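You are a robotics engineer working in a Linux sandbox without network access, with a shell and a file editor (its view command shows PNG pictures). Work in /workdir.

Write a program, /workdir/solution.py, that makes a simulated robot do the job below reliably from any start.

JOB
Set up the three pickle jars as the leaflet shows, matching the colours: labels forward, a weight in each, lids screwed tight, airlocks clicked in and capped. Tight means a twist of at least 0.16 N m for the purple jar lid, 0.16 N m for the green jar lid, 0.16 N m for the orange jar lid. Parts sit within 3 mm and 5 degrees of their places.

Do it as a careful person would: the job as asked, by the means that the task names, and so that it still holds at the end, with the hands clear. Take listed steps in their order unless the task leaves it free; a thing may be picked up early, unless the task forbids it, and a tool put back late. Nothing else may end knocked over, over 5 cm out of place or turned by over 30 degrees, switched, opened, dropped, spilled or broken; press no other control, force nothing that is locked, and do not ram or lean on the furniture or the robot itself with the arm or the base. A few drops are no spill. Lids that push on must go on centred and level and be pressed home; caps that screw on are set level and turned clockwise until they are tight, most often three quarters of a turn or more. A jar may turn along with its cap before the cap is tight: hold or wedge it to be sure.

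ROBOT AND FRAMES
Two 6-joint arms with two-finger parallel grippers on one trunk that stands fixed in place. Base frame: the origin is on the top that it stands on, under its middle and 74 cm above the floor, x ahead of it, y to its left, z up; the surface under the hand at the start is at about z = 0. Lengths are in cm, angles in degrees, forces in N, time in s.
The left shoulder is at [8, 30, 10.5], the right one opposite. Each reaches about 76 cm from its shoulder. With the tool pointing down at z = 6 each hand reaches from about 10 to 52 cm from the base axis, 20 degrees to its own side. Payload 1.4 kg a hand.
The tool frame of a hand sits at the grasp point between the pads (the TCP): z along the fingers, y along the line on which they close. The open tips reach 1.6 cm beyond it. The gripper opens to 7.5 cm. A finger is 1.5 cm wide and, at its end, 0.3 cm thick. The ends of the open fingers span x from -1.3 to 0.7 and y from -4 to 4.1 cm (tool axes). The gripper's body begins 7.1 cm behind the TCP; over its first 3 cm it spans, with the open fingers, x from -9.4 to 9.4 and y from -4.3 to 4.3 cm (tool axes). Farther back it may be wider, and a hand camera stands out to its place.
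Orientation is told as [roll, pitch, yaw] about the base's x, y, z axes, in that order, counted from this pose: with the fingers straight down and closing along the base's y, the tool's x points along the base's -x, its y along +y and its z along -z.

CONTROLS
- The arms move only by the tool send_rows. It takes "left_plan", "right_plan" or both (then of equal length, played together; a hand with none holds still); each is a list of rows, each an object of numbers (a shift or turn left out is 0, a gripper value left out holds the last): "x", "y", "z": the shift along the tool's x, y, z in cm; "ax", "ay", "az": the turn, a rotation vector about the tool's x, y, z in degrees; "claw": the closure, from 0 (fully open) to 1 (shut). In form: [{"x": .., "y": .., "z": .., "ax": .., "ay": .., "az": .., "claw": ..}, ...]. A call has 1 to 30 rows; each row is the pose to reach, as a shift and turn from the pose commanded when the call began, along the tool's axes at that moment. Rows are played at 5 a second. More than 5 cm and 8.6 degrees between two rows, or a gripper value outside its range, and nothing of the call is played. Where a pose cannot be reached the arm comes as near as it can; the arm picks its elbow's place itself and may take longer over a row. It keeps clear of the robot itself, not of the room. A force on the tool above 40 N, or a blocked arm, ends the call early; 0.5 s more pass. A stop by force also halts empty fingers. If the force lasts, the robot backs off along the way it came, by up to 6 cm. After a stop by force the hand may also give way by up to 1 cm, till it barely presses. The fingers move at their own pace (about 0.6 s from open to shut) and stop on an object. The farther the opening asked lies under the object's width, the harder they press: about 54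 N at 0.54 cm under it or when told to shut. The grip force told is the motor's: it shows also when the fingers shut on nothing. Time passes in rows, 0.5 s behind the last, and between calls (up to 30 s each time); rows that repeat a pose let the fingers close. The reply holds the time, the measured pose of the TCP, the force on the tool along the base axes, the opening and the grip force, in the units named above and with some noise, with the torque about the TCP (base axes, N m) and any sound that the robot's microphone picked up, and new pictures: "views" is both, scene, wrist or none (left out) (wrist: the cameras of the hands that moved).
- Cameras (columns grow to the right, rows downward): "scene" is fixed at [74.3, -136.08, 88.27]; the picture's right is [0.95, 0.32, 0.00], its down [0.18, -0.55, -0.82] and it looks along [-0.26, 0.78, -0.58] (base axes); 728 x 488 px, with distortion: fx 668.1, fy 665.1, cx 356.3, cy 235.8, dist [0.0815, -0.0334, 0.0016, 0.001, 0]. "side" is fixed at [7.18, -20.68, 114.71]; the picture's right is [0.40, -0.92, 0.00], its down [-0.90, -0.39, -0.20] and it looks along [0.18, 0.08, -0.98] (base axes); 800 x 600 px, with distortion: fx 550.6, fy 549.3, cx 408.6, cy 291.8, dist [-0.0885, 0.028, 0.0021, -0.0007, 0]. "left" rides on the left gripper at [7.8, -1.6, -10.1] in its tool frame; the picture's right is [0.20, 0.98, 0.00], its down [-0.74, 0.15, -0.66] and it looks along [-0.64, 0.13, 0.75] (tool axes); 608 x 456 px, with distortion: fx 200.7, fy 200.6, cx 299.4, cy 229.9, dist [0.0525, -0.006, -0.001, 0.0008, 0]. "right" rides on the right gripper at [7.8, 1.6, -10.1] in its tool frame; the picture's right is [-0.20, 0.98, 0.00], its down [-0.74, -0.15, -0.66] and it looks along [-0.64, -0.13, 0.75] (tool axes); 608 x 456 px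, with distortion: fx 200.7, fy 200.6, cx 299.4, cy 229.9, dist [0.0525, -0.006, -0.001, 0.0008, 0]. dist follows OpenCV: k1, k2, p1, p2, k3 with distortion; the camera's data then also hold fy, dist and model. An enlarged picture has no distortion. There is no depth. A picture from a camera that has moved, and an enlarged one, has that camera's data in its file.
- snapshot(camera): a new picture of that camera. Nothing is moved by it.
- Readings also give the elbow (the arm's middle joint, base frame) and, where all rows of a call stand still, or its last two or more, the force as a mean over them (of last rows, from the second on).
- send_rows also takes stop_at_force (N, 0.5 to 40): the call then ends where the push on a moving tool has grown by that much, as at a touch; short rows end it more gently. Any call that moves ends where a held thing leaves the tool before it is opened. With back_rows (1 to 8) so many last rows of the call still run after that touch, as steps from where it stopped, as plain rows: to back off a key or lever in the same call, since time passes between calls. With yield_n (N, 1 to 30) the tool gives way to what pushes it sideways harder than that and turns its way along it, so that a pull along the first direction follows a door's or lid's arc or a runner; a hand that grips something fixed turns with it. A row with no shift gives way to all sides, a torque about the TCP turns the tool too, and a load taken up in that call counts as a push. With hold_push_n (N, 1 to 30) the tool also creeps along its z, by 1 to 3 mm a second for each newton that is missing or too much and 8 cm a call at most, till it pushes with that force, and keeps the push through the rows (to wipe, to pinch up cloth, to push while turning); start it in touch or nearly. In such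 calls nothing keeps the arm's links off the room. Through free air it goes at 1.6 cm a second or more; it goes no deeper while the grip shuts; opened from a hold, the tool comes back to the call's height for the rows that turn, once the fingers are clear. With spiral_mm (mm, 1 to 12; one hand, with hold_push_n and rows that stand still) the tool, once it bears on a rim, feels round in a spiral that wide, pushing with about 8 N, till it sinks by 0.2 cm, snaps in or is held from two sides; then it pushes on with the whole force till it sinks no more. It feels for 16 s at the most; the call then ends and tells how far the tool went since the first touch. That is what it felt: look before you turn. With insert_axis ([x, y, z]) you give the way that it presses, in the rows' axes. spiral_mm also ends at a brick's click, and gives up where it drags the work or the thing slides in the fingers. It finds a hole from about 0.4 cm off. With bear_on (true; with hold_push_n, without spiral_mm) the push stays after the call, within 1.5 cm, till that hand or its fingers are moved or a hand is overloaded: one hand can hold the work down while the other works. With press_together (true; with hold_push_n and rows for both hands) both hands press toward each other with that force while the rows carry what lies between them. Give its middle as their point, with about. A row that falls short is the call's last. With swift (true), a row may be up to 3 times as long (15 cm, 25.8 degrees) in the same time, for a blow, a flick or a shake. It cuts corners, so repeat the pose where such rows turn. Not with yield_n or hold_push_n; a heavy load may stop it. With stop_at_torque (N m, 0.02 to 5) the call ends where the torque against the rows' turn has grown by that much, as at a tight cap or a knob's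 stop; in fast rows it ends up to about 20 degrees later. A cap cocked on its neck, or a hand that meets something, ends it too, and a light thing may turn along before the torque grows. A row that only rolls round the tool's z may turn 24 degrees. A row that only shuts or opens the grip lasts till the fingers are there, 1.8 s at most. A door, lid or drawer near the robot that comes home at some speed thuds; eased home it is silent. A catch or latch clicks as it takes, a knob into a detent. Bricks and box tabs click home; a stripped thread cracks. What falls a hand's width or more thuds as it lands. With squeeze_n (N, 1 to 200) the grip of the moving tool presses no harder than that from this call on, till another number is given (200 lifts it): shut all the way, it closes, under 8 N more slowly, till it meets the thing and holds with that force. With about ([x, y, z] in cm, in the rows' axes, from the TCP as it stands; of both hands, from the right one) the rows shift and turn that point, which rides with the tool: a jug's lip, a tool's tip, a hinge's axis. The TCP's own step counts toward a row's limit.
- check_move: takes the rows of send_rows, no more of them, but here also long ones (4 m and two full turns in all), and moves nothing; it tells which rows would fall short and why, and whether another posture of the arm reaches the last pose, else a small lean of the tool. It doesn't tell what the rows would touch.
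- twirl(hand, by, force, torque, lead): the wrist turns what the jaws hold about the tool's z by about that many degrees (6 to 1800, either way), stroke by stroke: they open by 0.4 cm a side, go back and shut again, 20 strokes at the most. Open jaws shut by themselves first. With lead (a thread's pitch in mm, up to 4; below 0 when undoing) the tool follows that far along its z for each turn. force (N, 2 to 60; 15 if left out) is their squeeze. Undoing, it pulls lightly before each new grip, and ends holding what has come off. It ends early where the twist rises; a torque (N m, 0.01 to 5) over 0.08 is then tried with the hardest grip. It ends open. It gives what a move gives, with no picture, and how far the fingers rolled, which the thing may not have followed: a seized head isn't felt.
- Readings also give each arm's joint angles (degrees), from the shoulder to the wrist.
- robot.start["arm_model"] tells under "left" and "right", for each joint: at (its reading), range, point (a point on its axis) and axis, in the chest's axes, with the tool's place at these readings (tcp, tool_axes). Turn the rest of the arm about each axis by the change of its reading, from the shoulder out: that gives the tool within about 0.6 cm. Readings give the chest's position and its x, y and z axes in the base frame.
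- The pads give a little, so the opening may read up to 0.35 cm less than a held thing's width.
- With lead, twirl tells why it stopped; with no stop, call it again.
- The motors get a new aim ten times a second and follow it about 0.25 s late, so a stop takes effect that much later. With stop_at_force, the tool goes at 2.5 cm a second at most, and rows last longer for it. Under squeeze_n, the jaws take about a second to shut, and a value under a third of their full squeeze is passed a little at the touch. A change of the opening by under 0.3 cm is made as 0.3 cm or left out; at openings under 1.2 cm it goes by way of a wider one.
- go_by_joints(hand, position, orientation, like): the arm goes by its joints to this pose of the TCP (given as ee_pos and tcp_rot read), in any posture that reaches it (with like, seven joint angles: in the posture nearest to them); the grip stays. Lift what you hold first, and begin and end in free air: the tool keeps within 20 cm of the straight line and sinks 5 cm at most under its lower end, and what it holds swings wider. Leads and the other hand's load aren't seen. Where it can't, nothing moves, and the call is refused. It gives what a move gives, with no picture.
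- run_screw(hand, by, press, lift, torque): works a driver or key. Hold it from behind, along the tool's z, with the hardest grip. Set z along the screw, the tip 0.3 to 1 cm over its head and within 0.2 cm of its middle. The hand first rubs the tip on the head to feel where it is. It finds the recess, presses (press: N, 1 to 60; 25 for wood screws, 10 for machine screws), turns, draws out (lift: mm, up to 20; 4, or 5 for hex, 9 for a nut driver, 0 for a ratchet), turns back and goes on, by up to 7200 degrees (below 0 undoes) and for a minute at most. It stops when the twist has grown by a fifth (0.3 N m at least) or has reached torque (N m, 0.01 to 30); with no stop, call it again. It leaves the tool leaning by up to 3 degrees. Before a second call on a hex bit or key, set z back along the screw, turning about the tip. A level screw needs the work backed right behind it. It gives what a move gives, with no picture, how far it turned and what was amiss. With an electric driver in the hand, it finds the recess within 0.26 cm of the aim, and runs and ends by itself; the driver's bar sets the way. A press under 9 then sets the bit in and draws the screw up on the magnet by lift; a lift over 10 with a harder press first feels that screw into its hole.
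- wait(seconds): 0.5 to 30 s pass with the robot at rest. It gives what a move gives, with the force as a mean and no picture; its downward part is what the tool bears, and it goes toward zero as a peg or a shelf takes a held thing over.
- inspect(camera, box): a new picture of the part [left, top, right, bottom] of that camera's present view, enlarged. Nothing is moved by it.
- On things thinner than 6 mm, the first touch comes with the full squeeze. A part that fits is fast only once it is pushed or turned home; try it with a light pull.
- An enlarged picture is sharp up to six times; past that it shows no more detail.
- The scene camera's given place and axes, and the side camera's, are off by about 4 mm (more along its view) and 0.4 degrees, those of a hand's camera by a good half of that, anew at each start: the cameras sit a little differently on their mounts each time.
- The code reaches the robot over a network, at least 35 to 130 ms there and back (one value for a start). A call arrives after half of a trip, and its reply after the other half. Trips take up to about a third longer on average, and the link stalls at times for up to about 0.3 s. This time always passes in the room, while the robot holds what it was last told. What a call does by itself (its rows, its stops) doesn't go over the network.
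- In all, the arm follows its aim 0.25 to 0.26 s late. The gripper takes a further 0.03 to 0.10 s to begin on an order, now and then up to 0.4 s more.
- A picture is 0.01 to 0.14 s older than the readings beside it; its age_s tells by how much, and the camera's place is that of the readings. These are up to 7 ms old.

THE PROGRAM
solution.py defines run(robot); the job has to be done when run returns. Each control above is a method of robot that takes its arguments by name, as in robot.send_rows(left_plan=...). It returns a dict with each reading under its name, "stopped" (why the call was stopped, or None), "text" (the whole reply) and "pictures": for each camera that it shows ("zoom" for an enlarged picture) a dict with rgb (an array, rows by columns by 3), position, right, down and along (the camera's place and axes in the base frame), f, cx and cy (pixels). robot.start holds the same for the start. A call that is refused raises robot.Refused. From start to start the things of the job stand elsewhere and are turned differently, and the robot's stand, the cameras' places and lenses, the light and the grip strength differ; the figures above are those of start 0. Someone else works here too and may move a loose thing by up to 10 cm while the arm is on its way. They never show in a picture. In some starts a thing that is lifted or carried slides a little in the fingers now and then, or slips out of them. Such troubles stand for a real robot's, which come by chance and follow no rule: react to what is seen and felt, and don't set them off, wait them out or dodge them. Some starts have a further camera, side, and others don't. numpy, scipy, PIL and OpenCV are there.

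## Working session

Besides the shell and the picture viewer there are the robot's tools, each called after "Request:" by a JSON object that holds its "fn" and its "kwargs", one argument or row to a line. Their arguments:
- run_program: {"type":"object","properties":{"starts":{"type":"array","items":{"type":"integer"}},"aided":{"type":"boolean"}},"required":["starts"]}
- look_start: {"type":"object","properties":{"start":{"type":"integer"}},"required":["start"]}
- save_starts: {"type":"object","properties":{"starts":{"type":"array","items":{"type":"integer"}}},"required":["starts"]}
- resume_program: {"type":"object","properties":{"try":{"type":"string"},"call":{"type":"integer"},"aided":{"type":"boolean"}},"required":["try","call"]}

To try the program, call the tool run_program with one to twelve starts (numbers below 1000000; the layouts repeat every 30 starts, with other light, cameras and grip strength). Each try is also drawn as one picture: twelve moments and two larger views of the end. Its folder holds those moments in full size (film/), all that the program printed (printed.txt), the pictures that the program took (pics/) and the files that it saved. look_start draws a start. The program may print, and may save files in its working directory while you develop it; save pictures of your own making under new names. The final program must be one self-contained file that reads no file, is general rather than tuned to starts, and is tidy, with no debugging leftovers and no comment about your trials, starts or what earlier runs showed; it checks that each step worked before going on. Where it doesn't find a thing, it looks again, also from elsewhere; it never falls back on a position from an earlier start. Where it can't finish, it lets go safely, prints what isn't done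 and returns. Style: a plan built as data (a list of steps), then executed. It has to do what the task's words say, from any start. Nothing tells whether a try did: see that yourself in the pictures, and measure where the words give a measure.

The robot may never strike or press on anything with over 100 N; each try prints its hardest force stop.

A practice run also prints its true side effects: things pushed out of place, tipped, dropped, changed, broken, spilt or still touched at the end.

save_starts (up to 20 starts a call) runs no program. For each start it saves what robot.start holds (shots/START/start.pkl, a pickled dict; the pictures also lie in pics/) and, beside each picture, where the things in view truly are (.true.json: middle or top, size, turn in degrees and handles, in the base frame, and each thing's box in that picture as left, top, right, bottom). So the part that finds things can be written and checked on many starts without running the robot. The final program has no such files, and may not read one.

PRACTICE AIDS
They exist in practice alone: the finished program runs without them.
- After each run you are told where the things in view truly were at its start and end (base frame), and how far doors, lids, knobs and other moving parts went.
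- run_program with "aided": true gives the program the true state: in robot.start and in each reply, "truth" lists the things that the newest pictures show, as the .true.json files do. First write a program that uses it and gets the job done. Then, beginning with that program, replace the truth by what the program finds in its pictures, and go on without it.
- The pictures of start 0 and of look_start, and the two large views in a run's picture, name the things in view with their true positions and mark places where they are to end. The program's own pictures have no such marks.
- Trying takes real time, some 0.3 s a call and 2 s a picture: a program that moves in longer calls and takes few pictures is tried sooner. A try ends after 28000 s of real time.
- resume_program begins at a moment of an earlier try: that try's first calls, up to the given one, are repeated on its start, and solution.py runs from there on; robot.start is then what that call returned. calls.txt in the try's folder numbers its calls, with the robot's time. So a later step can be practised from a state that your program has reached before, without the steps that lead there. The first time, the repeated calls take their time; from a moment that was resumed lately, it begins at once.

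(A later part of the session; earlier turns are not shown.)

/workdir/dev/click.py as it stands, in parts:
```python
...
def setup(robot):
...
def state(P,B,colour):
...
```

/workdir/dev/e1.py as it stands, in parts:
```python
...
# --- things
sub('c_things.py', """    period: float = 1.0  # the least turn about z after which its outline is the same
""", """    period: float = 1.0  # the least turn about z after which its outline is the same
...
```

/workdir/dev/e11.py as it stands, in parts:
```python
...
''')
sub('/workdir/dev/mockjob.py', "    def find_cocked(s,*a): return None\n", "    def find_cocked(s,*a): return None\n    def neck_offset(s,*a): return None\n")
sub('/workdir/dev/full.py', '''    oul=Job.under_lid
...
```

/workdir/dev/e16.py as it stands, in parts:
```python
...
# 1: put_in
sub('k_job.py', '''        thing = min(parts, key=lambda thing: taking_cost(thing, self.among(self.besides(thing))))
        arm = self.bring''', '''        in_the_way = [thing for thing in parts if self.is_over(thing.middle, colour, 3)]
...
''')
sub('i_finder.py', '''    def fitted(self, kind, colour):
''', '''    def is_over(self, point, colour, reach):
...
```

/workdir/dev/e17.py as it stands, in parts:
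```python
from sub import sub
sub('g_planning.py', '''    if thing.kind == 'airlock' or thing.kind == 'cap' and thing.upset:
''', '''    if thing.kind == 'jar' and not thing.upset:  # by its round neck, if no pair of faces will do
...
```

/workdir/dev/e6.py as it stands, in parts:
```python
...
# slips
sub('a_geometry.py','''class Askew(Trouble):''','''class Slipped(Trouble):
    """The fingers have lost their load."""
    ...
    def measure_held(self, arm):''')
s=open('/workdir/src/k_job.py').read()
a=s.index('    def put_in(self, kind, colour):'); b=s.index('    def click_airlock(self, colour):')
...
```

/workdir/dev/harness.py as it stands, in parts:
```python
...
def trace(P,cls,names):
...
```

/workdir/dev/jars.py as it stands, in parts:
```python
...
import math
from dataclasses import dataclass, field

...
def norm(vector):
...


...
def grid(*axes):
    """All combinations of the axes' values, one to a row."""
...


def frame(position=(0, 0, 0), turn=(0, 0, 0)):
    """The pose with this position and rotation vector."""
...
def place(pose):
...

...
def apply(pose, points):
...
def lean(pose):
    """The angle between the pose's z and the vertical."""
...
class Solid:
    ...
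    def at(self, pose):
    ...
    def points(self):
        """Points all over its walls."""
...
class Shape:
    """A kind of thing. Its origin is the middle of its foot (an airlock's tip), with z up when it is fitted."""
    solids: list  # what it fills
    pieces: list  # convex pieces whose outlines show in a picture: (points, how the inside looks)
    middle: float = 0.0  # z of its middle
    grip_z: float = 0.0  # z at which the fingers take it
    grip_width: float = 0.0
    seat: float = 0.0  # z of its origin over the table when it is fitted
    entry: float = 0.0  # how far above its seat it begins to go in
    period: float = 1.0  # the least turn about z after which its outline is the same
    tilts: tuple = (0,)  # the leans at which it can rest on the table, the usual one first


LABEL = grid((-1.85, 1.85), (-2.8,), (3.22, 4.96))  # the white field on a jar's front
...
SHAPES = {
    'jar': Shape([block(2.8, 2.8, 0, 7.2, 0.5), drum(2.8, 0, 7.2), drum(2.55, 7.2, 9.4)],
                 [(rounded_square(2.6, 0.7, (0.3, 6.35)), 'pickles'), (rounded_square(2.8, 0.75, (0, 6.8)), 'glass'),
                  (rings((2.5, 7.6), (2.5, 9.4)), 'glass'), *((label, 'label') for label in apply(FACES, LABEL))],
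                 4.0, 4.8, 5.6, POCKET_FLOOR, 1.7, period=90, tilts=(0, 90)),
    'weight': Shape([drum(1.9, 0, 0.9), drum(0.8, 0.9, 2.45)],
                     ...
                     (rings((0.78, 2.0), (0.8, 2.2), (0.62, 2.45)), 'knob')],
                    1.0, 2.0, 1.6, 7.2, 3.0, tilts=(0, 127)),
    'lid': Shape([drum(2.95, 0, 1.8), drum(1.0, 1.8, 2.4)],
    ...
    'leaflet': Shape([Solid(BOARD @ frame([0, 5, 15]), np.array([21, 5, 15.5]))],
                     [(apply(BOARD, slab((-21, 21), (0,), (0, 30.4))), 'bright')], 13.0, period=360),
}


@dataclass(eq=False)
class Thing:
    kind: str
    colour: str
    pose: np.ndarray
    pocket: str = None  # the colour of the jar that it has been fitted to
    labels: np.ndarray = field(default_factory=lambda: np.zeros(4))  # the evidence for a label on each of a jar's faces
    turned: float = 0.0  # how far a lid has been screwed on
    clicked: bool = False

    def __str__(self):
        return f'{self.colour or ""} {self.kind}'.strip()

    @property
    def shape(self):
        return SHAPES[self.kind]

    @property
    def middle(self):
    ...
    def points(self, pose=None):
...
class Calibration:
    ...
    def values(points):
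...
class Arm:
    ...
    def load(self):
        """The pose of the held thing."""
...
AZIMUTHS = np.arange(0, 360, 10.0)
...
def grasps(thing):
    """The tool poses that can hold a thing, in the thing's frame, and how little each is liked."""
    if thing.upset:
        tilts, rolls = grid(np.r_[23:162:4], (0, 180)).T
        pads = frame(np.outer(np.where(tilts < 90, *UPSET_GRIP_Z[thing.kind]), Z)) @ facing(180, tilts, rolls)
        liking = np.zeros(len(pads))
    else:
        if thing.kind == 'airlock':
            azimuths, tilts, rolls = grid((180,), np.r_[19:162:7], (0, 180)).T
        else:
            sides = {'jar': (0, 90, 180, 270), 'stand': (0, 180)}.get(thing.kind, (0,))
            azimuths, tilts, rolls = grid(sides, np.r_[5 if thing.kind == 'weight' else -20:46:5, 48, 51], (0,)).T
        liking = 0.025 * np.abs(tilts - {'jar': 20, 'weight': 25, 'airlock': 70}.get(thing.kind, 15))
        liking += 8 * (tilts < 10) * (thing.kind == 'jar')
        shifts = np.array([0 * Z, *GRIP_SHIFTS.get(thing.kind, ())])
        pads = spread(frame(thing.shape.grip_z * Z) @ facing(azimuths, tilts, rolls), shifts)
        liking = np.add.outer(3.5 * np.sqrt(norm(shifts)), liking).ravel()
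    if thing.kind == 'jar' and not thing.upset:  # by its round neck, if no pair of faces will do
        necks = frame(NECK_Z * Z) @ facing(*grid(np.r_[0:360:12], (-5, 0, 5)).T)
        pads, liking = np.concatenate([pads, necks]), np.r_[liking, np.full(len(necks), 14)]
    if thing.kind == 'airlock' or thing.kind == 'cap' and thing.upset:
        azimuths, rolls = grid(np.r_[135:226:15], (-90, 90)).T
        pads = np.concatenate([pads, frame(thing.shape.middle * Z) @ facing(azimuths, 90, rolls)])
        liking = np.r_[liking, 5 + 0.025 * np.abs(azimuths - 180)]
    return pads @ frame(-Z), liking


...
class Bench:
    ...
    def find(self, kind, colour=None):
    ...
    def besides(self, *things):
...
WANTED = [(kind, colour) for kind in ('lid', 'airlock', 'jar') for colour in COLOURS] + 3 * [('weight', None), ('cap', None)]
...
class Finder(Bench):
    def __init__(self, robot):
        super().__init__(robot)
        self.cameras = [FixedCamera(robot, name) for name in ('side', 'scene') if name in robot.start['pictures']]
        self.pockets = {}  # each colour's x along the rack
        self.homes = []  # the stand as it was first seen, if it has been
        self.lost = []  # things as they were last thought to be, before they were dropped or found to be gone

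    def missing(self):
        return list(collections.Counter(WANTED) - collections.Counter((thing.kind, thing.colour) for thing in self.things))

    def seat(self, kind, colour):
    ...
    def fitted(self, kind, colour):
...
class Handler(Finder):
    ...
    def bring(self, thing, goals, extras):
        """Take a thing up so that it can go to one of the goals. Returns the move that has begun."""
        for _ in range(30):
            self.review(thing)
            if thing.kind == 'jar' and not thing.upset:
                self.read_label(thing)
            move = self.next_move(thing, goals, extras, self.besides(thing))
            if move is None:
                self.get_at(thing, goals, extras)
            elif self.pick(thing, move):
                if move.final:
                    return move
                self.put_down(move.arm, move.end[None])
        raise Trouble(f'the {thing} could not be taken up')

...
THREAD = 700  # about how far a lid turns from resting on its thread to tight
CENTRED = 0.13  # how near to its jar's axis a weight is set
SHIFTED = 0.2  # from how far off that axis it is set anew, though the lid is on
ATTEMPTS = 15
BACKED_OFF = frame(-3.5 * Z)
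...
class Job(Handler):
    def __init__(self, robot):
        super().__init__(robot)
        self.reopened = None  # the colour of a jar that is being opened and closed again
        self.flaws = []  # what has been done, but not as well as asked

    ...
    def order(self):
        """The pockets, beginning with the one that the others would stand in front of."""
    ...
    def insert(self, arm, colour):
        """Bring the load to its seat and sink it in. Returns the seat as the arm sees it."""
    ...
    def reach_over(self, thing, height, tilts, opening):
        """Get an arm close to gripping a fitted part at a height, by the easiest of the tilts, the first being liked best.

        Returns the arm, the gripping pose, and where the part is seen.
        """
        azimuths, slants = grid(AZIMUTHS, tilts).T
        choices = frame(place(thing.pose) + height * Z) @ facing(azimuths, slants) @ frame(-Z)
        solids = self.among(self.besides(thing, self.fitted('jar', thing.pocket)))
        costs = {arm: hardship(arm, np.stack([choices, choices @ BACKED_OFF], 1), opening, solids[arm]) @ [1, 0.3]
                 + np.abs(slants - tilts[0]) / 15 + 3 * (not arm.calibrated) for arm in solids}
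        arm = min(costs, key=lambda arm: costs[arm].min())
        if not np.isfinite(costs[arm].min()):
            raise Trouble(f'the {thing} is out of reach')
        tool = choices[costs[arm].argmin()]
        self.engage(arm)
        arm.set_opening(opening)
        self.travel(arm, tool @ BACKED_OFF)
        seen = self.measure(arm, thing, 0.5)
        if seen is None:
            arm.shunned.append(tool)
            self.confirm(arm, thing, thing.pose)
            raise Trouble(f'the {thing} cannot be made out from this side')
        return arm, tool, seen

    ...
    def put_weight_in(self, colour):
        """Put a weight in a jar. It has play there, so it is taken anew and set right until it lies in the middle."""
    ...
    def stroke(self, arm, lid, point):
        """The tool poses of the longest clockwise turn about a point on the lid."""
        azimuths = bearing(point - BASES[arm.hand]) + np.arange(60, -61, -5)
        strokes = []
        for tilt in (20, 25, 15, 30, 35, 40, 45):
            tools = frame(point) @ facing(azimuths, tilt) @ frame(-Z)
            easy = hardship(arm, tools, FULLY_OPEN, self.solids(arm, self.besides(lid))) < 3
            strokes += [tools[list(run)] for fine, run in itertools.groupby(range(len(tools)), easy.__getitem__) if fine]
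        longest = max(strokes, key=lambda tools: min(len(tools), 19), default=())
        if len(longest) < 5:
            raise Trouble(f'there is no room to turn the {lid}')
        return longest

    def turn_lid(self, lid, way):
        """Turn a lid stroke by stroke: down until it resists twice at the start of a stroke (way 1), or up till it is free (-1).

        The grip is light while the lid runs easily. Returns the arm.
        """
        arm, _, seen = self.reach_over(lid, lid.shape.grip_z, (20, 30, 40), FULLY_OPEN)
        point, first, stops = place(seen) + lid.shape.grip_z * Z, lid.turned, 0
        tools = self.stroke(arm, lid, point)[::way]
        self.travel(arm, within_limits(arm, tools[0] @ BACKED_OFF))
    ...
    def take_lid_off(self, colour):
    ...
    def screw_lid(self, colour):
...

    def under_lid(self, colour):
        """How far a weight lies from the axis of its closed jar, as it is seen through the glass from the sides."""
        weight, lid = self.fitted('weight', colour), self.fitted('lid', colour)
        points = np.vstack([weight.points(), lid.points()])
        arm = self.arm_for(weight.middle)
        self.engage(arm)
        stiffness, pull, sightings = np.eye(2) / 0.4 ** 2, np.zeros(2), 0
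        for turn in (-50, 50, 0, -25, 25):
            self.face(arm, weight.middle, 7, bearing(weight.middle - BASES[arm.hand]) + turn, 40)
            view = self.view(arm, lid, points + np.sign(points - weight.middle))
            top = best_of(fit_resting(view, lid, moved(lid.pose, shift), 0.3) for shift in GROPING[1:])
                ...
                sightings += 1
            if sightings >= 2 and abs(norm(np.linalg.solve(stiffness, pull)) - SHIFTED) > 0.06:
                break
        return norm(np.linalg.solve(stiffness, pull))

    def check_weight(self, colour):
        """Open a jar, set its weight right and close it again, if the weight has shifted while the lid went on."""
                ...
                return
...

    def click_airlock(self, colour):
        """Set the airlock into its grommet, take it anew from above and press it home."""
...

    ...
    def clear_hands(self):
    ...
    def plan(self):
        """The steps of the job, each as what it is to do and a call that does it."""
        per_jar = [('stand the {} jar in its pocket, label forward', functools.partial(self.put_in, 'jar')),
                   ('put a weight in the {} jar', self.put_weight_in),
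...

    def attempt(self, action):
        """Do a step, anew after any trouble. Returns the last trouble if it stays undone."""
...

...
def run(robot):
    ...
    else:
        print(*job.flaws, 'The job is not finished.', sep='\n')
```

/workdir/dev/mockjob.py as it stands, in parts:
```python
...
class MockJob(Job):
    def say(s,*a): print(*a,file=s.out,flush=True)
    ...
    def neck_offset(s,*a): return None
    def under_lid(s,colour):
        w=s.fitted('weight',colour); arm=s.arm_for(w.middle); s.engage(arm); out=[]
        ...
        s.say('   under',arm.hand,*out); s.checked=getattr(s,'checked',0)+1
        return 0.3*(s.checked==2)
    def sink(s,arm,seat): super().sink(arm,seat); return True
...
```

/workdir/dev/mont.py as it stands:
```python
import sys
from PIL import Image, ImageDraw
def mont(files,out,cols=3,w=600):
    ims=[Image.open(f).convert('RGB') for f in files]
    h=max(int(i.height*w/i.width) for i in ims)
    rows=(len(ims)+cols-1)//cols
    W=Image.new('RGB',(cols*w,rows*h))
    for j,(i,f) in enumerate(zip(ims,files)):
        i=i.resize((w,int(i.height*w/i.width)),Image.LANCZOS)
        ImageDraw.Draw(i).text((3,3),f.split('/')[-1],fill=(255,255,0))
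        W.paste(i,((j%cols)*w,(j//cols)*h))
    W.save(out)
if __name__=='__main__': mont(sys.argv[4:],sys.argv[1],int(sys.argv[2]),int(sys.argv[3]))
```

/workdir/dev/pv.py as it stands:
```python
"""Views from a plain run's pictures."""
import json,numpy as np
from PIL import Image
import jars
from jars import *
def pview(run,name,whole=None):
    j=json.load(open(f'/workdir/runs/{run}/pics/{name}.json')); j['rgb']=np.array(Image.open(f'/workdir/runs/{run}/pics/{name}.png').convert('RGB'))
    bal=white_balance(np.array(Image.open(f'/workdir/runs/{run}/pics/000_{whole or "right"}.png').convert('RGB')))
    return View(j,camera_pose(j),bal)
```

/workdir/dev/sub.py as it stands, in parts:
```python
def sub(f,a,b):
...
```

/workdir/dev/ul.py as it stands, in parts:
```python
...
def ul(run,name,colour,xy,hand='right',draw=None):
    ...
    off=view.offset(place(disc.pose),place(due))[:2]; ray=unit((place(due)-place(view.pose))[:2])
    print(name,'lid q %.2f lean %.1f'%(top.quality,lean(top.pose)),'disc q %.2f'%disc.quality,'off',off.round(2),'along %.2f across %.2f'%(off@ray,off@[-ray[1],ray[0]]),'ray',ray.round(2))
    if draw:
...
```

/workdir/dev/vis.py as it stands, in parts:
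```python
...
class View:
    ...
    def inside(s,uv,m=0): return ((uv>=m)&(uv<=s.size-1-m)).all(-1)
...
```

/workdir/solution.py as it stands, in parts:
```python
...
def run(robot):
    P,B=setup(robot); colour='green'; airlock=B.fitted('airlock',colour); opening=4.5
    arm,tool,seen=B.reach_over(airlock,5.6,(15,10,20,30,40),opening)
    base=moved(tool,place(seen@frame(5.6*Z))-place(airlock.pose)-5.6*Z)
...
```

```bash
cd /workdir/dev && cat > e18.py <<'EOF'
from sub import sub
sub('a_geometry.py','from dataclasses import dataclass, field','from dataclasses import dataclass, field, replace')
sub('c_things.py',"""    tilts: tuple = (0,)  # the leans at which it can rest on the table, the usual one first
""","""    tilts: tuple = (0,)  # the leans at which it can rest on the table, the usual one first
    steepest: float = -20.0  # the least tilt of a hand that takes it
""")
sub('c_things.py',"1.0, 2.0, 1.6, 7.2, 3.0, tilts=(0, 127)),","1.0, 2.0, 1.6, 7.2, 3.0, tilts=(0, 127), steepest=5),")
sub('c_things.py',"""13.0, period=360),
}
""","""13.0, period=360),
}
GROMMET = frame((SHAPES['airlock'].seat - SHAPES['lid'].seat) * Z)
# A lid that takes its airlock along. Only a tilted hand has room for that between its fingers.
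TOPPED_LID = replace(SHAPES['lid'], steepest=30,
                     solids=SHAPES['lid'].solids + [solid.at(GROMMET) for solid in SHAPES['airlock'].solids],
                     pieces=SHAPES['lid'].pieces + [(apply(GROMMET, points), look) for points, look in SHAPES['airlock'].pieces[2:]])
""")
sub('c_things.py',"""    clicked: bool = False
""","""    clicked: bool = False
    topped: bool = False  # whether a lid takes its airlock along
""")
sub('c_things.py',"        return SHAPES[self.kind]\n","        return TOPPED_LID if self.topped else SHAPES[self.kind]\n")
sub('g_planning.py',"np.r_[5 if thing.kind == 'weight' else -20:46:5, 48, 51]","np.r_[thing.shape.steepest:46:5, 48, 51]")
sub('i_finder.py',"""        self.lost = []  # things as they were last thought to be, before they were dropped or found to be gone
""","""        self.lost = []  # things as they were last thought to be, before they were dropped or found to be gone
        self.riding = []  # the airlock that counts as a part of its lid while the jar is being opened again
""")
sub('i_finder.py',"""        return list(collections.Counter(WANTED) - collections.Counter((thing.kind, thing.colour) for thing in self.things))
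""","""        known = collections.Counter((thing.kind, thing.colour) for thing in self.things + self.riding)
        return list(collections.Counter(WANTED) - known)
""")
sub('k_job.py',"""SHIFTED = 0.2  # from how far off that axis it is set anew, though the lid is on
""","""SHIFTED = {'lid': 0.2, 'airlock': 0.27}  # from how far off that axis it is set anew, though this part is on
""")
sub('k_job.py',"""        azimuths, slants = grid(AZIMUTHS, tilts).T
""","""        azimuths, slants = grid(AZIMUTHS, np.maximum(tilts, thing.shape.steepest)).T
""")
sub('k_job.py',"for tilt in (20, 25, 15, 30, 35, 40, 45):","for tilt in np.maximum((20, 25, 15, 30, 35, 40, 45), lid.shape.steepest):")
sub('k_job.py','''    def under_lid(self, colour):
        """How far a weight lies from the axis of its closed jar, as it is seen through the glass from the sides."""''','''    def has_shifted(self, colour, limit):
        """Whether a weight lies more than so far from the axis of its closed jar, as it is seen through the glass."""''')
sub('k_job.py',"""            if sightings >= 2 and abs(norm(np.linalg.solve(stiffness, pull)) - SHIFTED) > 0.06:
                break
        return norm(np.linalg.solve(stiffness, pull))
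""","""            beyond = norm(np.linalg.solve(stiffness, pull)) - limit
            if sightings >= 2 and not -0.06 < beyond < 0.1:
                break
        return beyond > 0
""")
s=open('/workdir/src/k_job.py').read()
a=s.index("    def check_weight(self, colour):"); b=s.index("    def click_airlock(self, colour):")
s=s[:a]+'''    def reopen(self, colour):
        """Open a jar, set its weight right and close it again. An airlock that is clicked in stays in the lid."""
        self.reopened = colour
        self.riding += [airlock for airlock in self.find('airlock', colour) if airlock.clicked]
        self.things = self.besides(*self.riding)
        lid, = self.find('lid', colour)
        lid.topped = bool(self.riding)
        self.take_lid_off(colour)
        self.put_weight_in(colour)
        self.screw_lid(colour)
        self.things += self.riding
        self.reopened, self.riding, lid.topped = None, [], False

    def check_weight(self, last_part, colour):
        """Set a weight right, if it has shifted while the last part went on."""
        for count in itertools.count():
            if self.reopened != colour and not self.has_shifted(colour, SHIFTED[last_part] + 0.02 * count):
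                self.flaws.pop(colour, None)
                return
            if count == 3:
                self.flaws[colour] = f'The weight in the {colour} jar does not stay in the middle.'
                return
            self.reopen(colour)

'''+s[b:]
a=s.index("        per_jar = [("); b=s.index("    def attempt(self, action):")
s=s[:a]+'''        stages = [[('stand the {} jar in its pocket, label forward', self.put_in, 'jar')],
                  [('put a weight in the {} jar', self.put_weight_in)],
                  [('screw the {} lid on', self.screw_lid)],
                  [('see that the weight lies in the middle of the {} jar', self.check_weight, 'lid')],
                  [('click the {} airlock in', self.click_airlock),
                   ('see that the weight still lies in the middle of the {} jar', self.check_weight, 'airlock')],
                  [('cap the {} airlock', self.put_in, 'cap')]]
        return [('bring the parts within reach', self.lay_out),
                ('put the airlock stand back', self.put_stand_back),
                *((text.format(colour), functools.partial(*call, colour))
                  for stage in stages for colour in self.order() for text, *call in stage),
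                ('see that the airlock stand is at its place', self.check_stand),
                ('take the hands away', self.clear_hands)]

'''+s[b:]
open('/workdir/src/k_job.py','w').write(s)
sub('k_job.py',"self.flaws = []  # what has been done, but not as well as asked","self.flaws = {}  # for each colour, what has been done, but not as well as asked")
sub('k_job.py',"print(*job.flaws, 'The job","print(*job.flaws.values(), 'The job")
EOF
python e18.py && cd .. && bash dev/build.sh && grep -n "def at" -B12 -A8 src/a_geometry.py src/b_robot.py | head -60; python -c "
import sys; sys.path.insert(0,'dev')
from jars import *
t=Thing('lid','green',np.eye(4),topped=True); print(t.points().min(0),t.points().max(0),len(grasps(t)[0]), len(grasps(Thing('weight',None,np.eye(4)))[0]))
"
```

```text
src/a_geometry.py-124-    count = max(1, math.ceil(max(norm(way[:3]) / step, norm(way[3:]) / turn_step)))
src/a_geometry.py-125-    part = np.arange(1, count + 1)[:, None] / count
src/a_geometry.py-126-    return start @ frame(part * way[:3], part * way[3:])
src/a_geometry.py-127-
src/a_geometry.py-128-
src/a_geometry.py-129-@dataclass
src/a_geometry.py-130-class Solid:
src/a_geometry.py-131-    """An obstacle: a box whose edges along z are rounded, at most to a cylinder."""
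src/a_geometry.py-132-    pose: np.ndarray
src/a_geometry.py-133-    half: np.ndarray
src/a_geometry.py-134-    rounding: float = 0.0
src/a_geometry.py-135-
src/a_geometry.py:136:    def at(self, pose):
src/a_geometry.py-137-        return Solid(pose @ self.pose, self.half, self.rounding)
src/a_geometry.py-138-
src/a_geometry.py-139-    def distance(self, points):
src/a_geometry.py-140-        out = np.abs(to_local(self.pose, points)) - self.half
src/a_geometry.py-141-        side = norm(np.maximum(out[..., :2] + self.rounding, 0)) - self.rounding
src/a_geometry.py-142-        return np.hypot(np.maximum(side, 0), np.maximum(out[..., 2], 0))
src/a_geometry.py-143-
src/a_geometry.py-144-    def points(self):
[-2.89331658 -2.89331658  0.        ] [2.89331658 2.89331658 8.2       ] 6 11
```

```bash
cd /workdir/dev && cat > probe_top.py <<'EOF'
import sys; sys.path.insert(0,'/workdir/dev')
from click import *
def run(robot):
    P,B=setup(robot); colour='green'
    trace(P,Job,['has_shifted','reopen','turn_lid','take_lid_off','put_weight_in','screw_lid','confirm','insert','sink','pick','put_down','reach_over'])
    for t in B.find('lid'): t.turned=THREAD
    B.fitted('airlock','orange').clicked=True
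    solve=np.linalg.solve; inside=[]
    def spy(a,b):
        r=solve(a,b)
        if np.shape(a)==(2,2): P.say('   weight off',r); inside.append(r.round(2).tolist())
        return r
    np.linalg.solve=spy
    ob=jars.best_of
    def best(f):
        r=ob(f)
        if r is not None: P.say('   best q %.2f vis %.2f'%(r.quality,r.in_sight),place(r.pose),'lean %.1f'%lean(r.pose))
        return r
    jars.best_of=best
    def check(c):
        inside.clear(); r=B.has_shifted(c,0.27); print(c,r,inside,state(P,B,c))
    print(B.attempt(lambda:B.click_airlock(colour)))
    check('green'); check('orange')
    print('reopen',B.attempt(lambda:B.reopen(colour)))
    check('green'); B.clear_hands()
EOF
cp probe_top.py ../solution.py
python - <<'EOF'
s=open('mockjob.py').read()
s=s.replace("def under_lid(s,colour):","def has_shifted(s,colour,limit):").replace("return 0.3*(s.checked==2)","return s.checked in (4,6,8)")
open('mockjob.py','w').write(s)
EOF
(OMP_NUM_THREADS=1 nice python mockjob.py > /tmp/mock_all.txt 2>&1 &)
```

```text
(no output)
```

Request:
{"fn": "resume_program", "kwargs": {
  "try": "047_start200",
  "call": 1078,
  "aided": true
}}

```text
start 200: the program crashed; ended at 2581 s after 422 calls; force stops 0; side effects: none; picture: runs/053_start200/film.png
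truly, at the start (base frame, cm): jar of cabbage middle [18.5, -2.8, 4.7], turned 98.0 degrees; pickle weight middle [30.5, -30.7, 1.2], turned -124.0 degrees; airlock cap middle [81.3, -30.2, 0.8], turned -76.0 degrees; jar of beans middle [29.8, 26.2, 4.7], turned 149.0 degrees; pickle weight middle [30.2, -18.1, 1.2], turned -178.0 degrees; airlock cap middle [57.6, -39.9, 0.8], turned 152.0 degrees; jar of carrots middle [42.2, -31.9, 4.7], turned -61.0 degrees; pickle weight middle [33.7, -45.7, 1.2], turned 60.0 degrees; airlock cap middle [64.9, -20.9, 0.8], turned -179.0 degrees; purple jar lid middle [24.7, 15.0, 1.2], turned -179.0 degrees; purple airlock middle [55.3, -28.9, 1.5], turned -17.0 degrees; green jar lid middle [20.7, -20.3, 1.2], turned 75.0 degrees; green airlock middle [56.9, -58.8, 1.5], turned 21.0 degrees; orange jar lid middle [38.9, 3.3, 1.2], turned 48.0 degrees; orange airlock middle [47.9, -47.4, 1.5], turned -134.0 degrees; airlock stand middle [65.8, -33.9, 0.9], turned -45.0 degrees
truly, at the end (base frame, cm): jar of cabbage middle [33.3, -9.2, 5.5], turned -46.0 degrees; pickle weight middle [40.4, -16.3, 8.4], turned -94.0 degrees; airlock cap middle [36.5, 12.0, 0.8], turned -21.0 degrees; jar of beans middle [40.3, -16.3, 5.5], turned -44.0 degrees; pickle weight middle [33.3, -9.1, 8.4], turned 156.0 degrees; airlock cap middle [57.6, -39.9, 0.8], turned 152.0 degrees; jar of carrots middle [47.3, -23.3, 5.5], turned -45.0 degrees; pickle weight middle [47.2, -23.4, 8.4], turned 96.0 degrees; airlock cap middle [64.9, -20.9, 0.8], turned -179.0 degrees; purple jar lid middle [33.3, -9.2, 10.0], turned 145.0 degrees; purple airlock middle [20.4, -35.3, 1.5], turned -59.0 degrees; green jar lid middle [56.9, -9.7, 3.0],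 turned -15.0 degrees; green airlock middle [55.0, -12.7, 2.2], turned -27.0 degrees; orange jar lid middle [47.3, -23.3, 10.0], turned -11.0 degrees; orange airlock middle [47.3, -23.3, 13.7], turned -170.0 degrees; airlock stand middle [63.9, -33.5, 0.9], turned -49.0 degrees
[('purple jar', 'purple'), ('weight', 'green'), ('cap', None), ('green jar', 'green'), ('weight', 'purple'), ('cap', None), ('orange jar', 'orange'), ('weight', 'orange'), ('cap', None), ('purple lid', 'purple'), ('purple airlock', None), ('green lid', 'green'), ('green airlock', 'green'), ('orange lid', 'orange'), ('orange airlock', 'orange'), ('rack', None), ('stand', None), ('leaflet', None)]
None
green False [[0.2, 0.08], [0.11, 0.09]] a 40.3 -16.3 13.7 j 40.3 -16.3 t0 w 40.3 -16.3
orange False [[0.09, 0.26], [0.05, 0.19]] a 47.3 -23.3 13.7 j 47.3 -23.3 t0 w 47.2 -23.4
Trying anew, because the right arm did not get there: None.
Trying anew, because the green lid is no longer where it was.
Trying anew, because not found: green lid.
reopen not found: green lid
Traceback (most recent call last):
  File "solution.py", line 25, in run
    check('green'); B.clear_hands()
    ~~~~~^^^^^^^^^
  File "solution.py", line 21, in check
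    inside.clear(); r=B.has_shifted(c,0.27); print(c,r,inside,state(P,B,c))
                      ~~~~~~~~~~~~~^^^^^^^^
  File "/workdir/dev/harness.py", line 89, in g
    try: return f(s,*a,**k)
                ~^^^^^^^^^^
  File "/workdir/dev/jars.py", line 2470, in has_shifted
    points = np.vstack([weight.points(), lid.points()])
                                         ^^^^^^^^^^
AttributeError: 'NoneType' object has no attribute 'points'
```

```bash
cd /workdir; cat /tmp/mock_all.txt | cut -c1-250; grep -v "send_rows" runs/053_start200/log.txt | grep -v "~" | cut -c1-170 | head -120
```

```text
1 ok missing 0 calls 604 rows 4679 cpu 56 picks 28 drags 2 clears 1 worst 9.7 stroke 125 left True []
0 ok missing 0 calls 604 rows 4644 cpu 68 picks 27 drags 6 clears 1 worst 15.9 stroke 125 left False []
2 ok missing 0 calls 581 rows 4438 cpu 63 picks 26 drags 4 clears 1 worst 12.8 stroke 125 left False []
3 ok missing 0 calls 587 rows 4448 cpu 86 picks 28 drags 2 clears 0 worst 12.4 stroke 125 left False []
4 ok missing 0 calls 594 rows 4697 cpu 50 picks 26 drags 3 clears 0 worst 12.3 stroke 125 left True []
5 ok missing 0 calls 597 rows 4469 cpu 59 picks 28 drags 2 clears 0 worst 13.4 stroke 125 left True []
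7 ok missing 0 calls 511 rows 3987 cpu 30 picks 22 drags 0 clears 0 worst 7.2 stroke 125 left False []
6 ok missing 0 calls 609 rows 4730 cpu 86 picks 29 drags 3 clears 1 worst 12.1 stroke 125 left False []
8 ok missing 0 calls 570 rows 4609 cpu 39 picks 25 drags 0 clears 0 worst 13.7 stroke 95 left True []
9 ok missing 0 calls 621 rows 4789 cpu 49 picks 29 drags 5 clears 1 worst 14.2 stroke 125 left False []
11 ok missing 0 calls 628 rows 5242 cpu 29 picks 27 drags 2 clears 0 worst 22.7 stroke 105 left True []
10 ok missing 0 calls 538 rows 4000 cpu 55 picks 25 drags 0 clears 0 worst 9.4 stroke 125 left False []
12 ok missing 0 calls 579 rows 4367 cpu 39 picks 27 drags 2 clears 1 worst 7.5 stroke 125 left False []
13 ok missing 0 calls 602 rows 4901 cpu 59 picks 27 drags 1 clears 0 worst 9.4 stroke 125 left True []
14 ok missing 0 calls 559 rows 4523 cpu 67 picks 24 drags 0 clears 0 worst 14.6 stroke 105 left True []
15 ok missing 0 calls 612 rows 4683 cpu 64 picks 28 drags 4 clears 1 worst 9.0 stroke 125 left True []
16 ok missing 0 calls 568 rows 4370 cpu 50 picks 26 drags 3 clears 0 worst 12.0 stroke 125 left False []
17 ok missing 0 calls 563 rows 4255 cpu 49 picks 25 drags 2 clears 0 worst 14.4 stroke 125 left True []
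18 ok missing 0 calls 552 rows 4189 cpu 44 picks 26 drags 0 clears 0 worst 13.6 stroke 125 left False []
19 ok missing 0 calls 554 rows 4204 cpu 58 picks 26 drags 0 clears 0 worst 14.2 stroke 125 left False []
20 ok missing 0 calls 609 rows 4644 cpu 71 picks 28 drags 3 clears 1 worst 11.1 stroke 125 left True []
21 ok missing 0 calls 561 rows 4293 cpu 71 picks 26 drags 1 clears 0 worst 9.0 stroke 125 left False []
22 ok missing 0 calls 581 rows 4524 cpu 55 picks 27 drags 0 clears 0 worst 13.6 stroke 125 left True []
23 ok missing 0 calls 556 rows 4185 cpu 58 picks 26 drags 2 clears 0 worst 11.6 stroke 125 left False []
24 ok missing 0 calls 545 rows 3992 cpu 52 picks 25 drags 1 clears 0 worst 14.0 stroke 125 left False []
25 ok missing 0 calls 583 rows 4435 cpu 60 picks 27 drags 3 clears 0 worst 11.7 stroke 125 left False []
26 ok missing 0 calls 530 rows 4189 cpu 52 picks 23 drags 0 clears 0 worst 9.1 stroke 125 left True []
28 ok missing 0 calls 618 rows 4861 cpu 51 picks 28 drags 4 clears 1 worst 9.3 stroke 125 left True []
27 ok missing 0 calls 559 rows 4445 cpu 68 picks 26 drags 0 clears 0 worst 9.5 stroke 125 left False []
29 ok missing 0 calls 542 rows 4153 cpu 41 picks 25 drags 0 clears 0 worst 9.1 stroke 125 left False []
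[0] == reach_over green airlock@[ 40.38 -16.5   13.65] 5.6 (15, 10, 20, 30, 40) 4.51
[2]    best q 0.22 vis 0.98 [ 38.77 -18.     9.35] lean 1.8
[2]    best q 0.52 vis 1.00 [ 40.34 -16.43  10.29] lean 0.8
[17] == has_shifted green 0.27
[19]    best q 0.50 vis 0.65 [ 40.55 -16.56   8.82] lean 0.7
[19]    best q 0.69 vis 0.30 [ 40.81 -16.49   7.2 ] lean 0.1
[19]    weight off [0.2  0.08]
[21]    best q 0.65 vis 0.69 [ 40.44 -16.35   8.64] lean 0.4
[21]    best q 0.91 vis 0.31 [ 40.55 -16.22   6.96] lean 0.2
[21]    weight off [0.11 0.09]
[21] == has_shifted orange 0.27
[23]    best q 0.77 vis 0.67 [ 47.51 -23.46   8.67] lean 0.2
[23]    best q 0.53 vis 0.31 [ 47.68 -23.19   7.04] lean 0.1
[23]    weight off [0.09 0.26]
[25]    best q 0.64 vis 0.71 [ 47.44 -23.51   8.55] lean 0.4
[25]    best q 0.70 vis 0.32 [ 47.39 -23.49   6.9 ] lean 0.1
[25]    weight off [0.05 0.19]
[25] == reopen green
[25] == take_lid_off green
[25] == turn_lid green lid@[ 40.38 -16.5   10.  ] -1
[25] == reach_over green lid@[ 40.38 -16.5   10.  ] 1.35 (20, 30, 40) 7.5
[28]    best q 0.54 vis 1.00 [ 40.44 -16.51   8.78] lean 0.2
[28]    best q 0.54 vis 1.00 [ 40.44 -16.51   8.78] lean 0.2
[80] == pick green lid@[ 40.38 -16.5   10.8 ] Move(right cost 2.4 final to [ 36. -28.   0.] tilts [30. 30.])
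[83]    best q 0.52 vis 1.00 [ 40.42 -16.34   9.52] lean 0.0
[83]    best q 0.52 vis 1.00 [ 40.42 -16.34   9.52] lean 0.0
[85]    best q 0.51 vis 1.00 [ 40.46 -16.47   9.55] lean 0.1
[85]    best q 0.51 vis 1.00 [ 40.46 -16.47   9.55] lean 0.1
[90] == put_down right arr(1, 4, 4)
[99]    best q 0.54 vis 1.00 [ 36.23 -28.05  -0.09] lean 0.1
[99]    best q 0.54 vis 1.00 [ 36.23 -28.05  -0.09] lean 0.1
[99] == put_weight_in green
[99] == reach_over weight@[ 40.38 -16.5    8.2 ] 2.2 (22, 17, 27, 32, 40) 2.2
[102] !! reach_over the right arm did not get there: None
[102] !! put_weight_in the right arm did not get there: None
[102] !! reopen the right arm did not get there: None
[103] wait {'seconds': 0.5} t 2006.2 pos [41.29, -16.35, 16.17] F [-4.24, -4.11, 26.75] T [0.13, 0.19, 0.0] w 2.88 32.6
[104] wait {'seconds': 0.5} t 2007.3 pos [41.33, -16.3, 16.17] F [-3.7, -3.7, 25.62] T [0.11, 0.21, 0.02] w 2.88 33.1
[106] == reopen green
[106] == take_lid_off green
[106] == put_weight_in green
[106] == reach_over weight@[ 40.38 -16.5    8.2 ] 2.2 (22, 17, 27, 32, 40) 2.2
[109]    best q 0.80 vis 1.00 [ 40.16 -16.63   7.14] lean 0.3
[109]    best q 0.80 vis 1.00 [ 40.17 -16.63   7.13] lean 0.3
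[110]    best q 0.80 vis 1.00 [ 40.17 -16.63   7.14] lean 0.2
[110]    best q 0.89 vis 0.50 [ 40.38 -16.45   0.69] lean 0.3
[117] == sink right [ 40.35 -16.51   7.21]
[124]    best q 0.81 vis 1.00 [ 40.44 -16.51   7.09] lean 0.5
[124]    best q 0.87 vis 0.56 [ 40.36 -16.39   0.64] lean 0.5
[124] == screw_lid green
[126] == pick green lid@[ 36.23 -28.05   1.2 ] Move(right cost 4.1 final to [ 40.39 -16.49  10.7 ] tilts [30. 30.])
[129]    best q 0.04 vis 1.00 [ 36.59 -28.39   0.12] lean 0.1
[129] !! pick the green lid is no longer where it was
[129] !! screw_lid the green lid is no longer where it was
[129] !! reopen the green lid is no longer where it was
[130] wait {'seconds': 0.5} t 2038.6 pos [35.43, -28.04, 6.69] F [-0.17, -0.15, 0.92] T [0.0, 0.02, 0.0] w 7.48 0.0
[131] wait {'seconds': 0.5} t 2039.7 pos [35.42, -28.04, 6.69] F [-0.42, 0.23, 0.96] T [-0.02, 0.03, 0.01] w 7.48 0.0
[134]    best q 0.17 vis 1.00 [ 57.98 -10.13  -0.  ] lean 0.0
[134]    best q 0.52 vis 1.00 [57.63 -9.9   3.07] lean 95.5
[134]    best q 0.17 vis 1.00 [ 58.17 -10.95   2.4 ] lean 176.9
[134]    best q 0.28 vis 1.00 [ 60.6  -10.37   1.49] lean 90.3
[134]    best q 0.20 vis 1.00 [ 55.71 -10.62   0.  ] lean 0.0
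[136]    best q 0.12 vis 1.00 [ 56.92 -11.58   0.  ] lean 0.0
[136]    best q 0.23 vis 1.00 [56.67 -9.25  2.98] lean 90.7
[136]    best q 0.15 vis 1.00 [ 56.   -10.61   2.38] lean 172.2
[136]    best q 0.36 vis 1.00 [ 61.9  -13.26   1.6 ] lean 92.1
[136]    best q 0.20 vis 1.00 [ 57.8  -11.06   0.02] lean 0.0
[139]    best q 0.19 vis 1.00 [61.53 -8.18 -0.29] lean 0.0
[139]    best q 0.51 vis 0.82 [57.85 -9.16  2.99] lean 102.9
[139]    best q 0.23 vis 1.00 [59.99 -8.82  2.25] lean 178.1
[139]    best q 0.30 vis 1.00 [56.63 -7.72  1.38] lean 92.1
[139]    best q 0.28 vis 1.00 [60.89 -8.73 -0.09] lean 0.0
[142]    best q 0.18 vis 1.00 [58.77 -9.37 -0.13] lean 0.0
[142]    best q 0.31 vis 1.00 [ 56.77 -10.89   2.66] lean 86.2
[142]    best q 0.23 vis 1.00 [58.32 -9.62  2.07] lean 175.3
[142]    best q 0.31 vis 1.00 [55.3  -8.47  1.1 ] lean 89.4
[142]    best q 0.24 vis 1.00 [59.54 -8.89  0.09] lean 0.0
[146]    best q 0.16 vis 1.00 [ 57.97 -10.13  -0.  ] lean 0.0
[146]    best q 0.52 vis 1.00 [57.63 -9.9   3.07] lean 95.5
[146]    best q 0.17 vis 1.00 [ 58.48 -11.29   2.4 ] lean 174.3
[146]    best q 0.25 vis 1.00 [ 60.61 -10.37   1.53] lean 91.1
[146]    best q 0.24 vis 1.00 [ 55.89 -10.05  -0.  ] lean 0.0
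[148]    best q 0.14 vis 1.00 [ 56.15 -10.99  -0.01] lean 0.0
[148]    best q 0.24 vis 1.00 [56.73 -9.13  3.02] lean 93.0
[148]    best q 0.13 vis 1.00 [ 56.22 -10.53   2.38] lean 178.5
[148]    best q 0.36 vis 1.00 [ 61.91 -13.25   1.61] lean 92.1
[148]    best q 0.26 vis 1.00 [ 57.2  -11.54  -0.02] lean 0.0
[151]    best q 0.19 vis 0.82 [61.51 -8.39  0.  ] lean 0.0
[151]    best q 0.51 vis 0.63 [57.75 -9.09  3.19] lean 102.8
[151]    best q 0.27 vis 0.78 [60.41 -8.72  2.4 ] lean 176.1
[151]    best q 0.31 vis 0.92 [65.59 -8.32  1.76] lean 94.0
[151]    best q 0.38 vis 0.39 [59.22 -4.11  0.04] lean 0.0
[152]    best q 0.20 vis 0.83 [61.45 -8.47  0.03] lean 0.0
[152]    best q 0.52 vis 0.63 [57.72 -9.16  3.22] lean 102.8
[152]    best q 0.26 vis 0.81 [60.43 -8.78  2.4 ] lean 176.7
[152]    best q 0.36 vis 0.41 [ 60.56 -11.47   1.17] lean 85.4
[152]    best q 0.41 vis 0.33 [ 53.8  -10.78  -0.  ] lean 0.0
[154]    best q 0.25 vis 1.00 [58.52 -8.43  0.02] lean 0.0
[154]    best q 0.51 vis 1.00 [ 56.67 -10.29   2.53] lean 76.4
[154]    best q 0.25 vis 1.00 [58.65 -8.85  2.32] lean 175.9
[154]    best q 0.32 vis 1.00 [54.72 -8.54  1.6 ] lean 90.0
[154]    best q 0.24 vis 1.00 [ 54.89 -10.24  -0.35] lean 0.0
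[156]    best q 0.14 vis 1.00 [ 58.16 -10.64  -0.28] lean 0.0
[156]    best q 0.25 vis 1.00 [56.71 -9.68  3.11] lean 83.6
[156]    best q 0.21 vis 1.00 [ 57.62 -10.35   2.42] lean 172.5
[156]    best q 0.40 vis 1.00 [ 63.48 -11.77   1.24] lean 89.8
[156]    best q 0.24 vis 1.00 [ 58.1  -11.15   0.28] lean 0.0
[160]    best q 0.18 vis 1.00 [ 57.98 -10.14  -0.  ] lean 0.0
[160]    best q 0.51 vis 1.00 [57.63 -9.9   3.07] lean 95.5
[160]    best q 0.17 vis 1.00 [ 58.44 -11.21   2.4 ] lean 175.6
[160]    best q 0.26 vis 1.00 [ 60.62 -10.36   1.53] lean 90.9
[160]    best q 0.21 vis 1.00 [ 57.11 -10.22  -0.  ] lean 0.0
[162]    best q 0.14 vis 1.00 [ 56.16 -11.    -0.01] lean 0.0
[162]    best q 0.23 vis 1.00 [56.66 -9.26  2.98] lean 90.5
[162]    best q 0.15 vis 1.00 [ 56.01 -10.62   2.38] lean 172.2
[162]    best q 0.36 vis 1.00 [ 61.91 -13.26   1.6 ] lean 92.0
[162]    best q 0.23 vis 1.00 [ 57.57 -12.03  -0.03] lean 0.0
[165]    best q 0.18 vis 0.67 [59.85 -9.58  0.01] lean 0.0
[165]    best q 0.55 vis 0.59 [ 57.18 -10.54   2.8 ] lean 80.7
[165]    best q 0.29 vis 0.57 [61.48 -8.84  2.39] lean 168.8
```

```bash
cd /workdir/dev && ls ../runs/053_start200/pics | grep zoom.png | head -12 | tr '\n' ' '; cat > t_ul.py <<'EOF'
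import sys; sys.path.insert(0,'/workdir/dev')
import pv, os, shutil
shutil.copy('/workdir/runs/047_start200/pics/000_right.png','/workdir/runs/053_start200/pics/000_right.png')
from ul import *
import glob
names=sorted((os.path.basename(f)[:-4] for f in glob.glob('/workdir/runs/053_start200/pics/*_zoom.png')),key=lambda n:int(n.split('_')[0]))
names=[n for n in names if int(n.split('_')[0])>1095][:8]
print(names)
EOF
python t_ul.py; grep -n "inspect" ../runs/053_start200/calls.txt | sed -n '/^10[7-9][0-9]\|^11[0-2]/p' | head
```

```text
1145_zoom.png 1152_zoom.png 1169_zoom.png 1171_zoom.png 1174_zoom.png 1176_zoom.png 1180_zoom.png 1236_zoom.png 1238_zoom.png 1243_zoom.png 1246_zoom.png 1252_zoom.png ['1145_zoom', '1152_zoom', '1169_zoom', '1171_zoom', '1174_zoom', '1176_zoom', '1180_zoom', '1236_zoom']
112:112 131.9 s inspect
1073:1073 1764.1 s inspect
1078:1078 1776.3 s inspect
1085:1085 1779.0 s inspect
1102:1102 1805.5 s inspect
1104:1104 1812.4 s inspect
1107:1107 1818.0 s inspect
1109:1109 1823.5 s inspect
1113:1113 1831.5 s inspect
```

```bash
cd /workdir/dev && cat > t_ul.py <<'EOF'
import sys; sys.path.insert(0,'/workdir/dev')
from ul import *
from mont import mont
for n,c,xy in(('1169_zoom','green',(40.3,-16.3)),('1171_zoom','green',(40.3,-16.3)),('1174_zoom','orange',(47.3,-23.3)),('1176_zoom','orange',(47.3,-23.3))):
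    ul('053_start200',n,c,xy,'right',f'/tmp/ul_{n}.png'); print(json.load(open(f'/workdir/runs/053_start200/pics/{n}.json'))['position'])
mont([f'/tmp/ul_{n}_zoom.png' for n in(1169,1171,1174,1176)],'/tmp/m.png',2,700)
EOF
python t_ul.py
```

```text
1169_zoom lid q 0.38 lean 1.7 disc q 0.68 off [0.22 0.1 ] along 0.19 across 0.14 ray [ 0.98 -0.22]
[23.37, -12.07, 16.54]
1171_zoom lid q 0.51 lean 0.9 disc q 0.90 off [0.03 0.01] along 0.03 across -0.02 ray [0.49 0.87]
[31.74, -31.35, 16.32]
1174_zoom lid q 0.63 lean 1.7 disc q 0.52 off [-0.06  0.35] along -0.03 across 0.35 ray [1.   0.08]
[30.28, -24.5, 16.28]
1176_zoom lid q 0.54 lean 1.2 disc q 0.69 off [-0.1  -0.05] along -0.10 across 0.05 ray [0.67 0.74]
[35.69, -36.37, 16.44]
```

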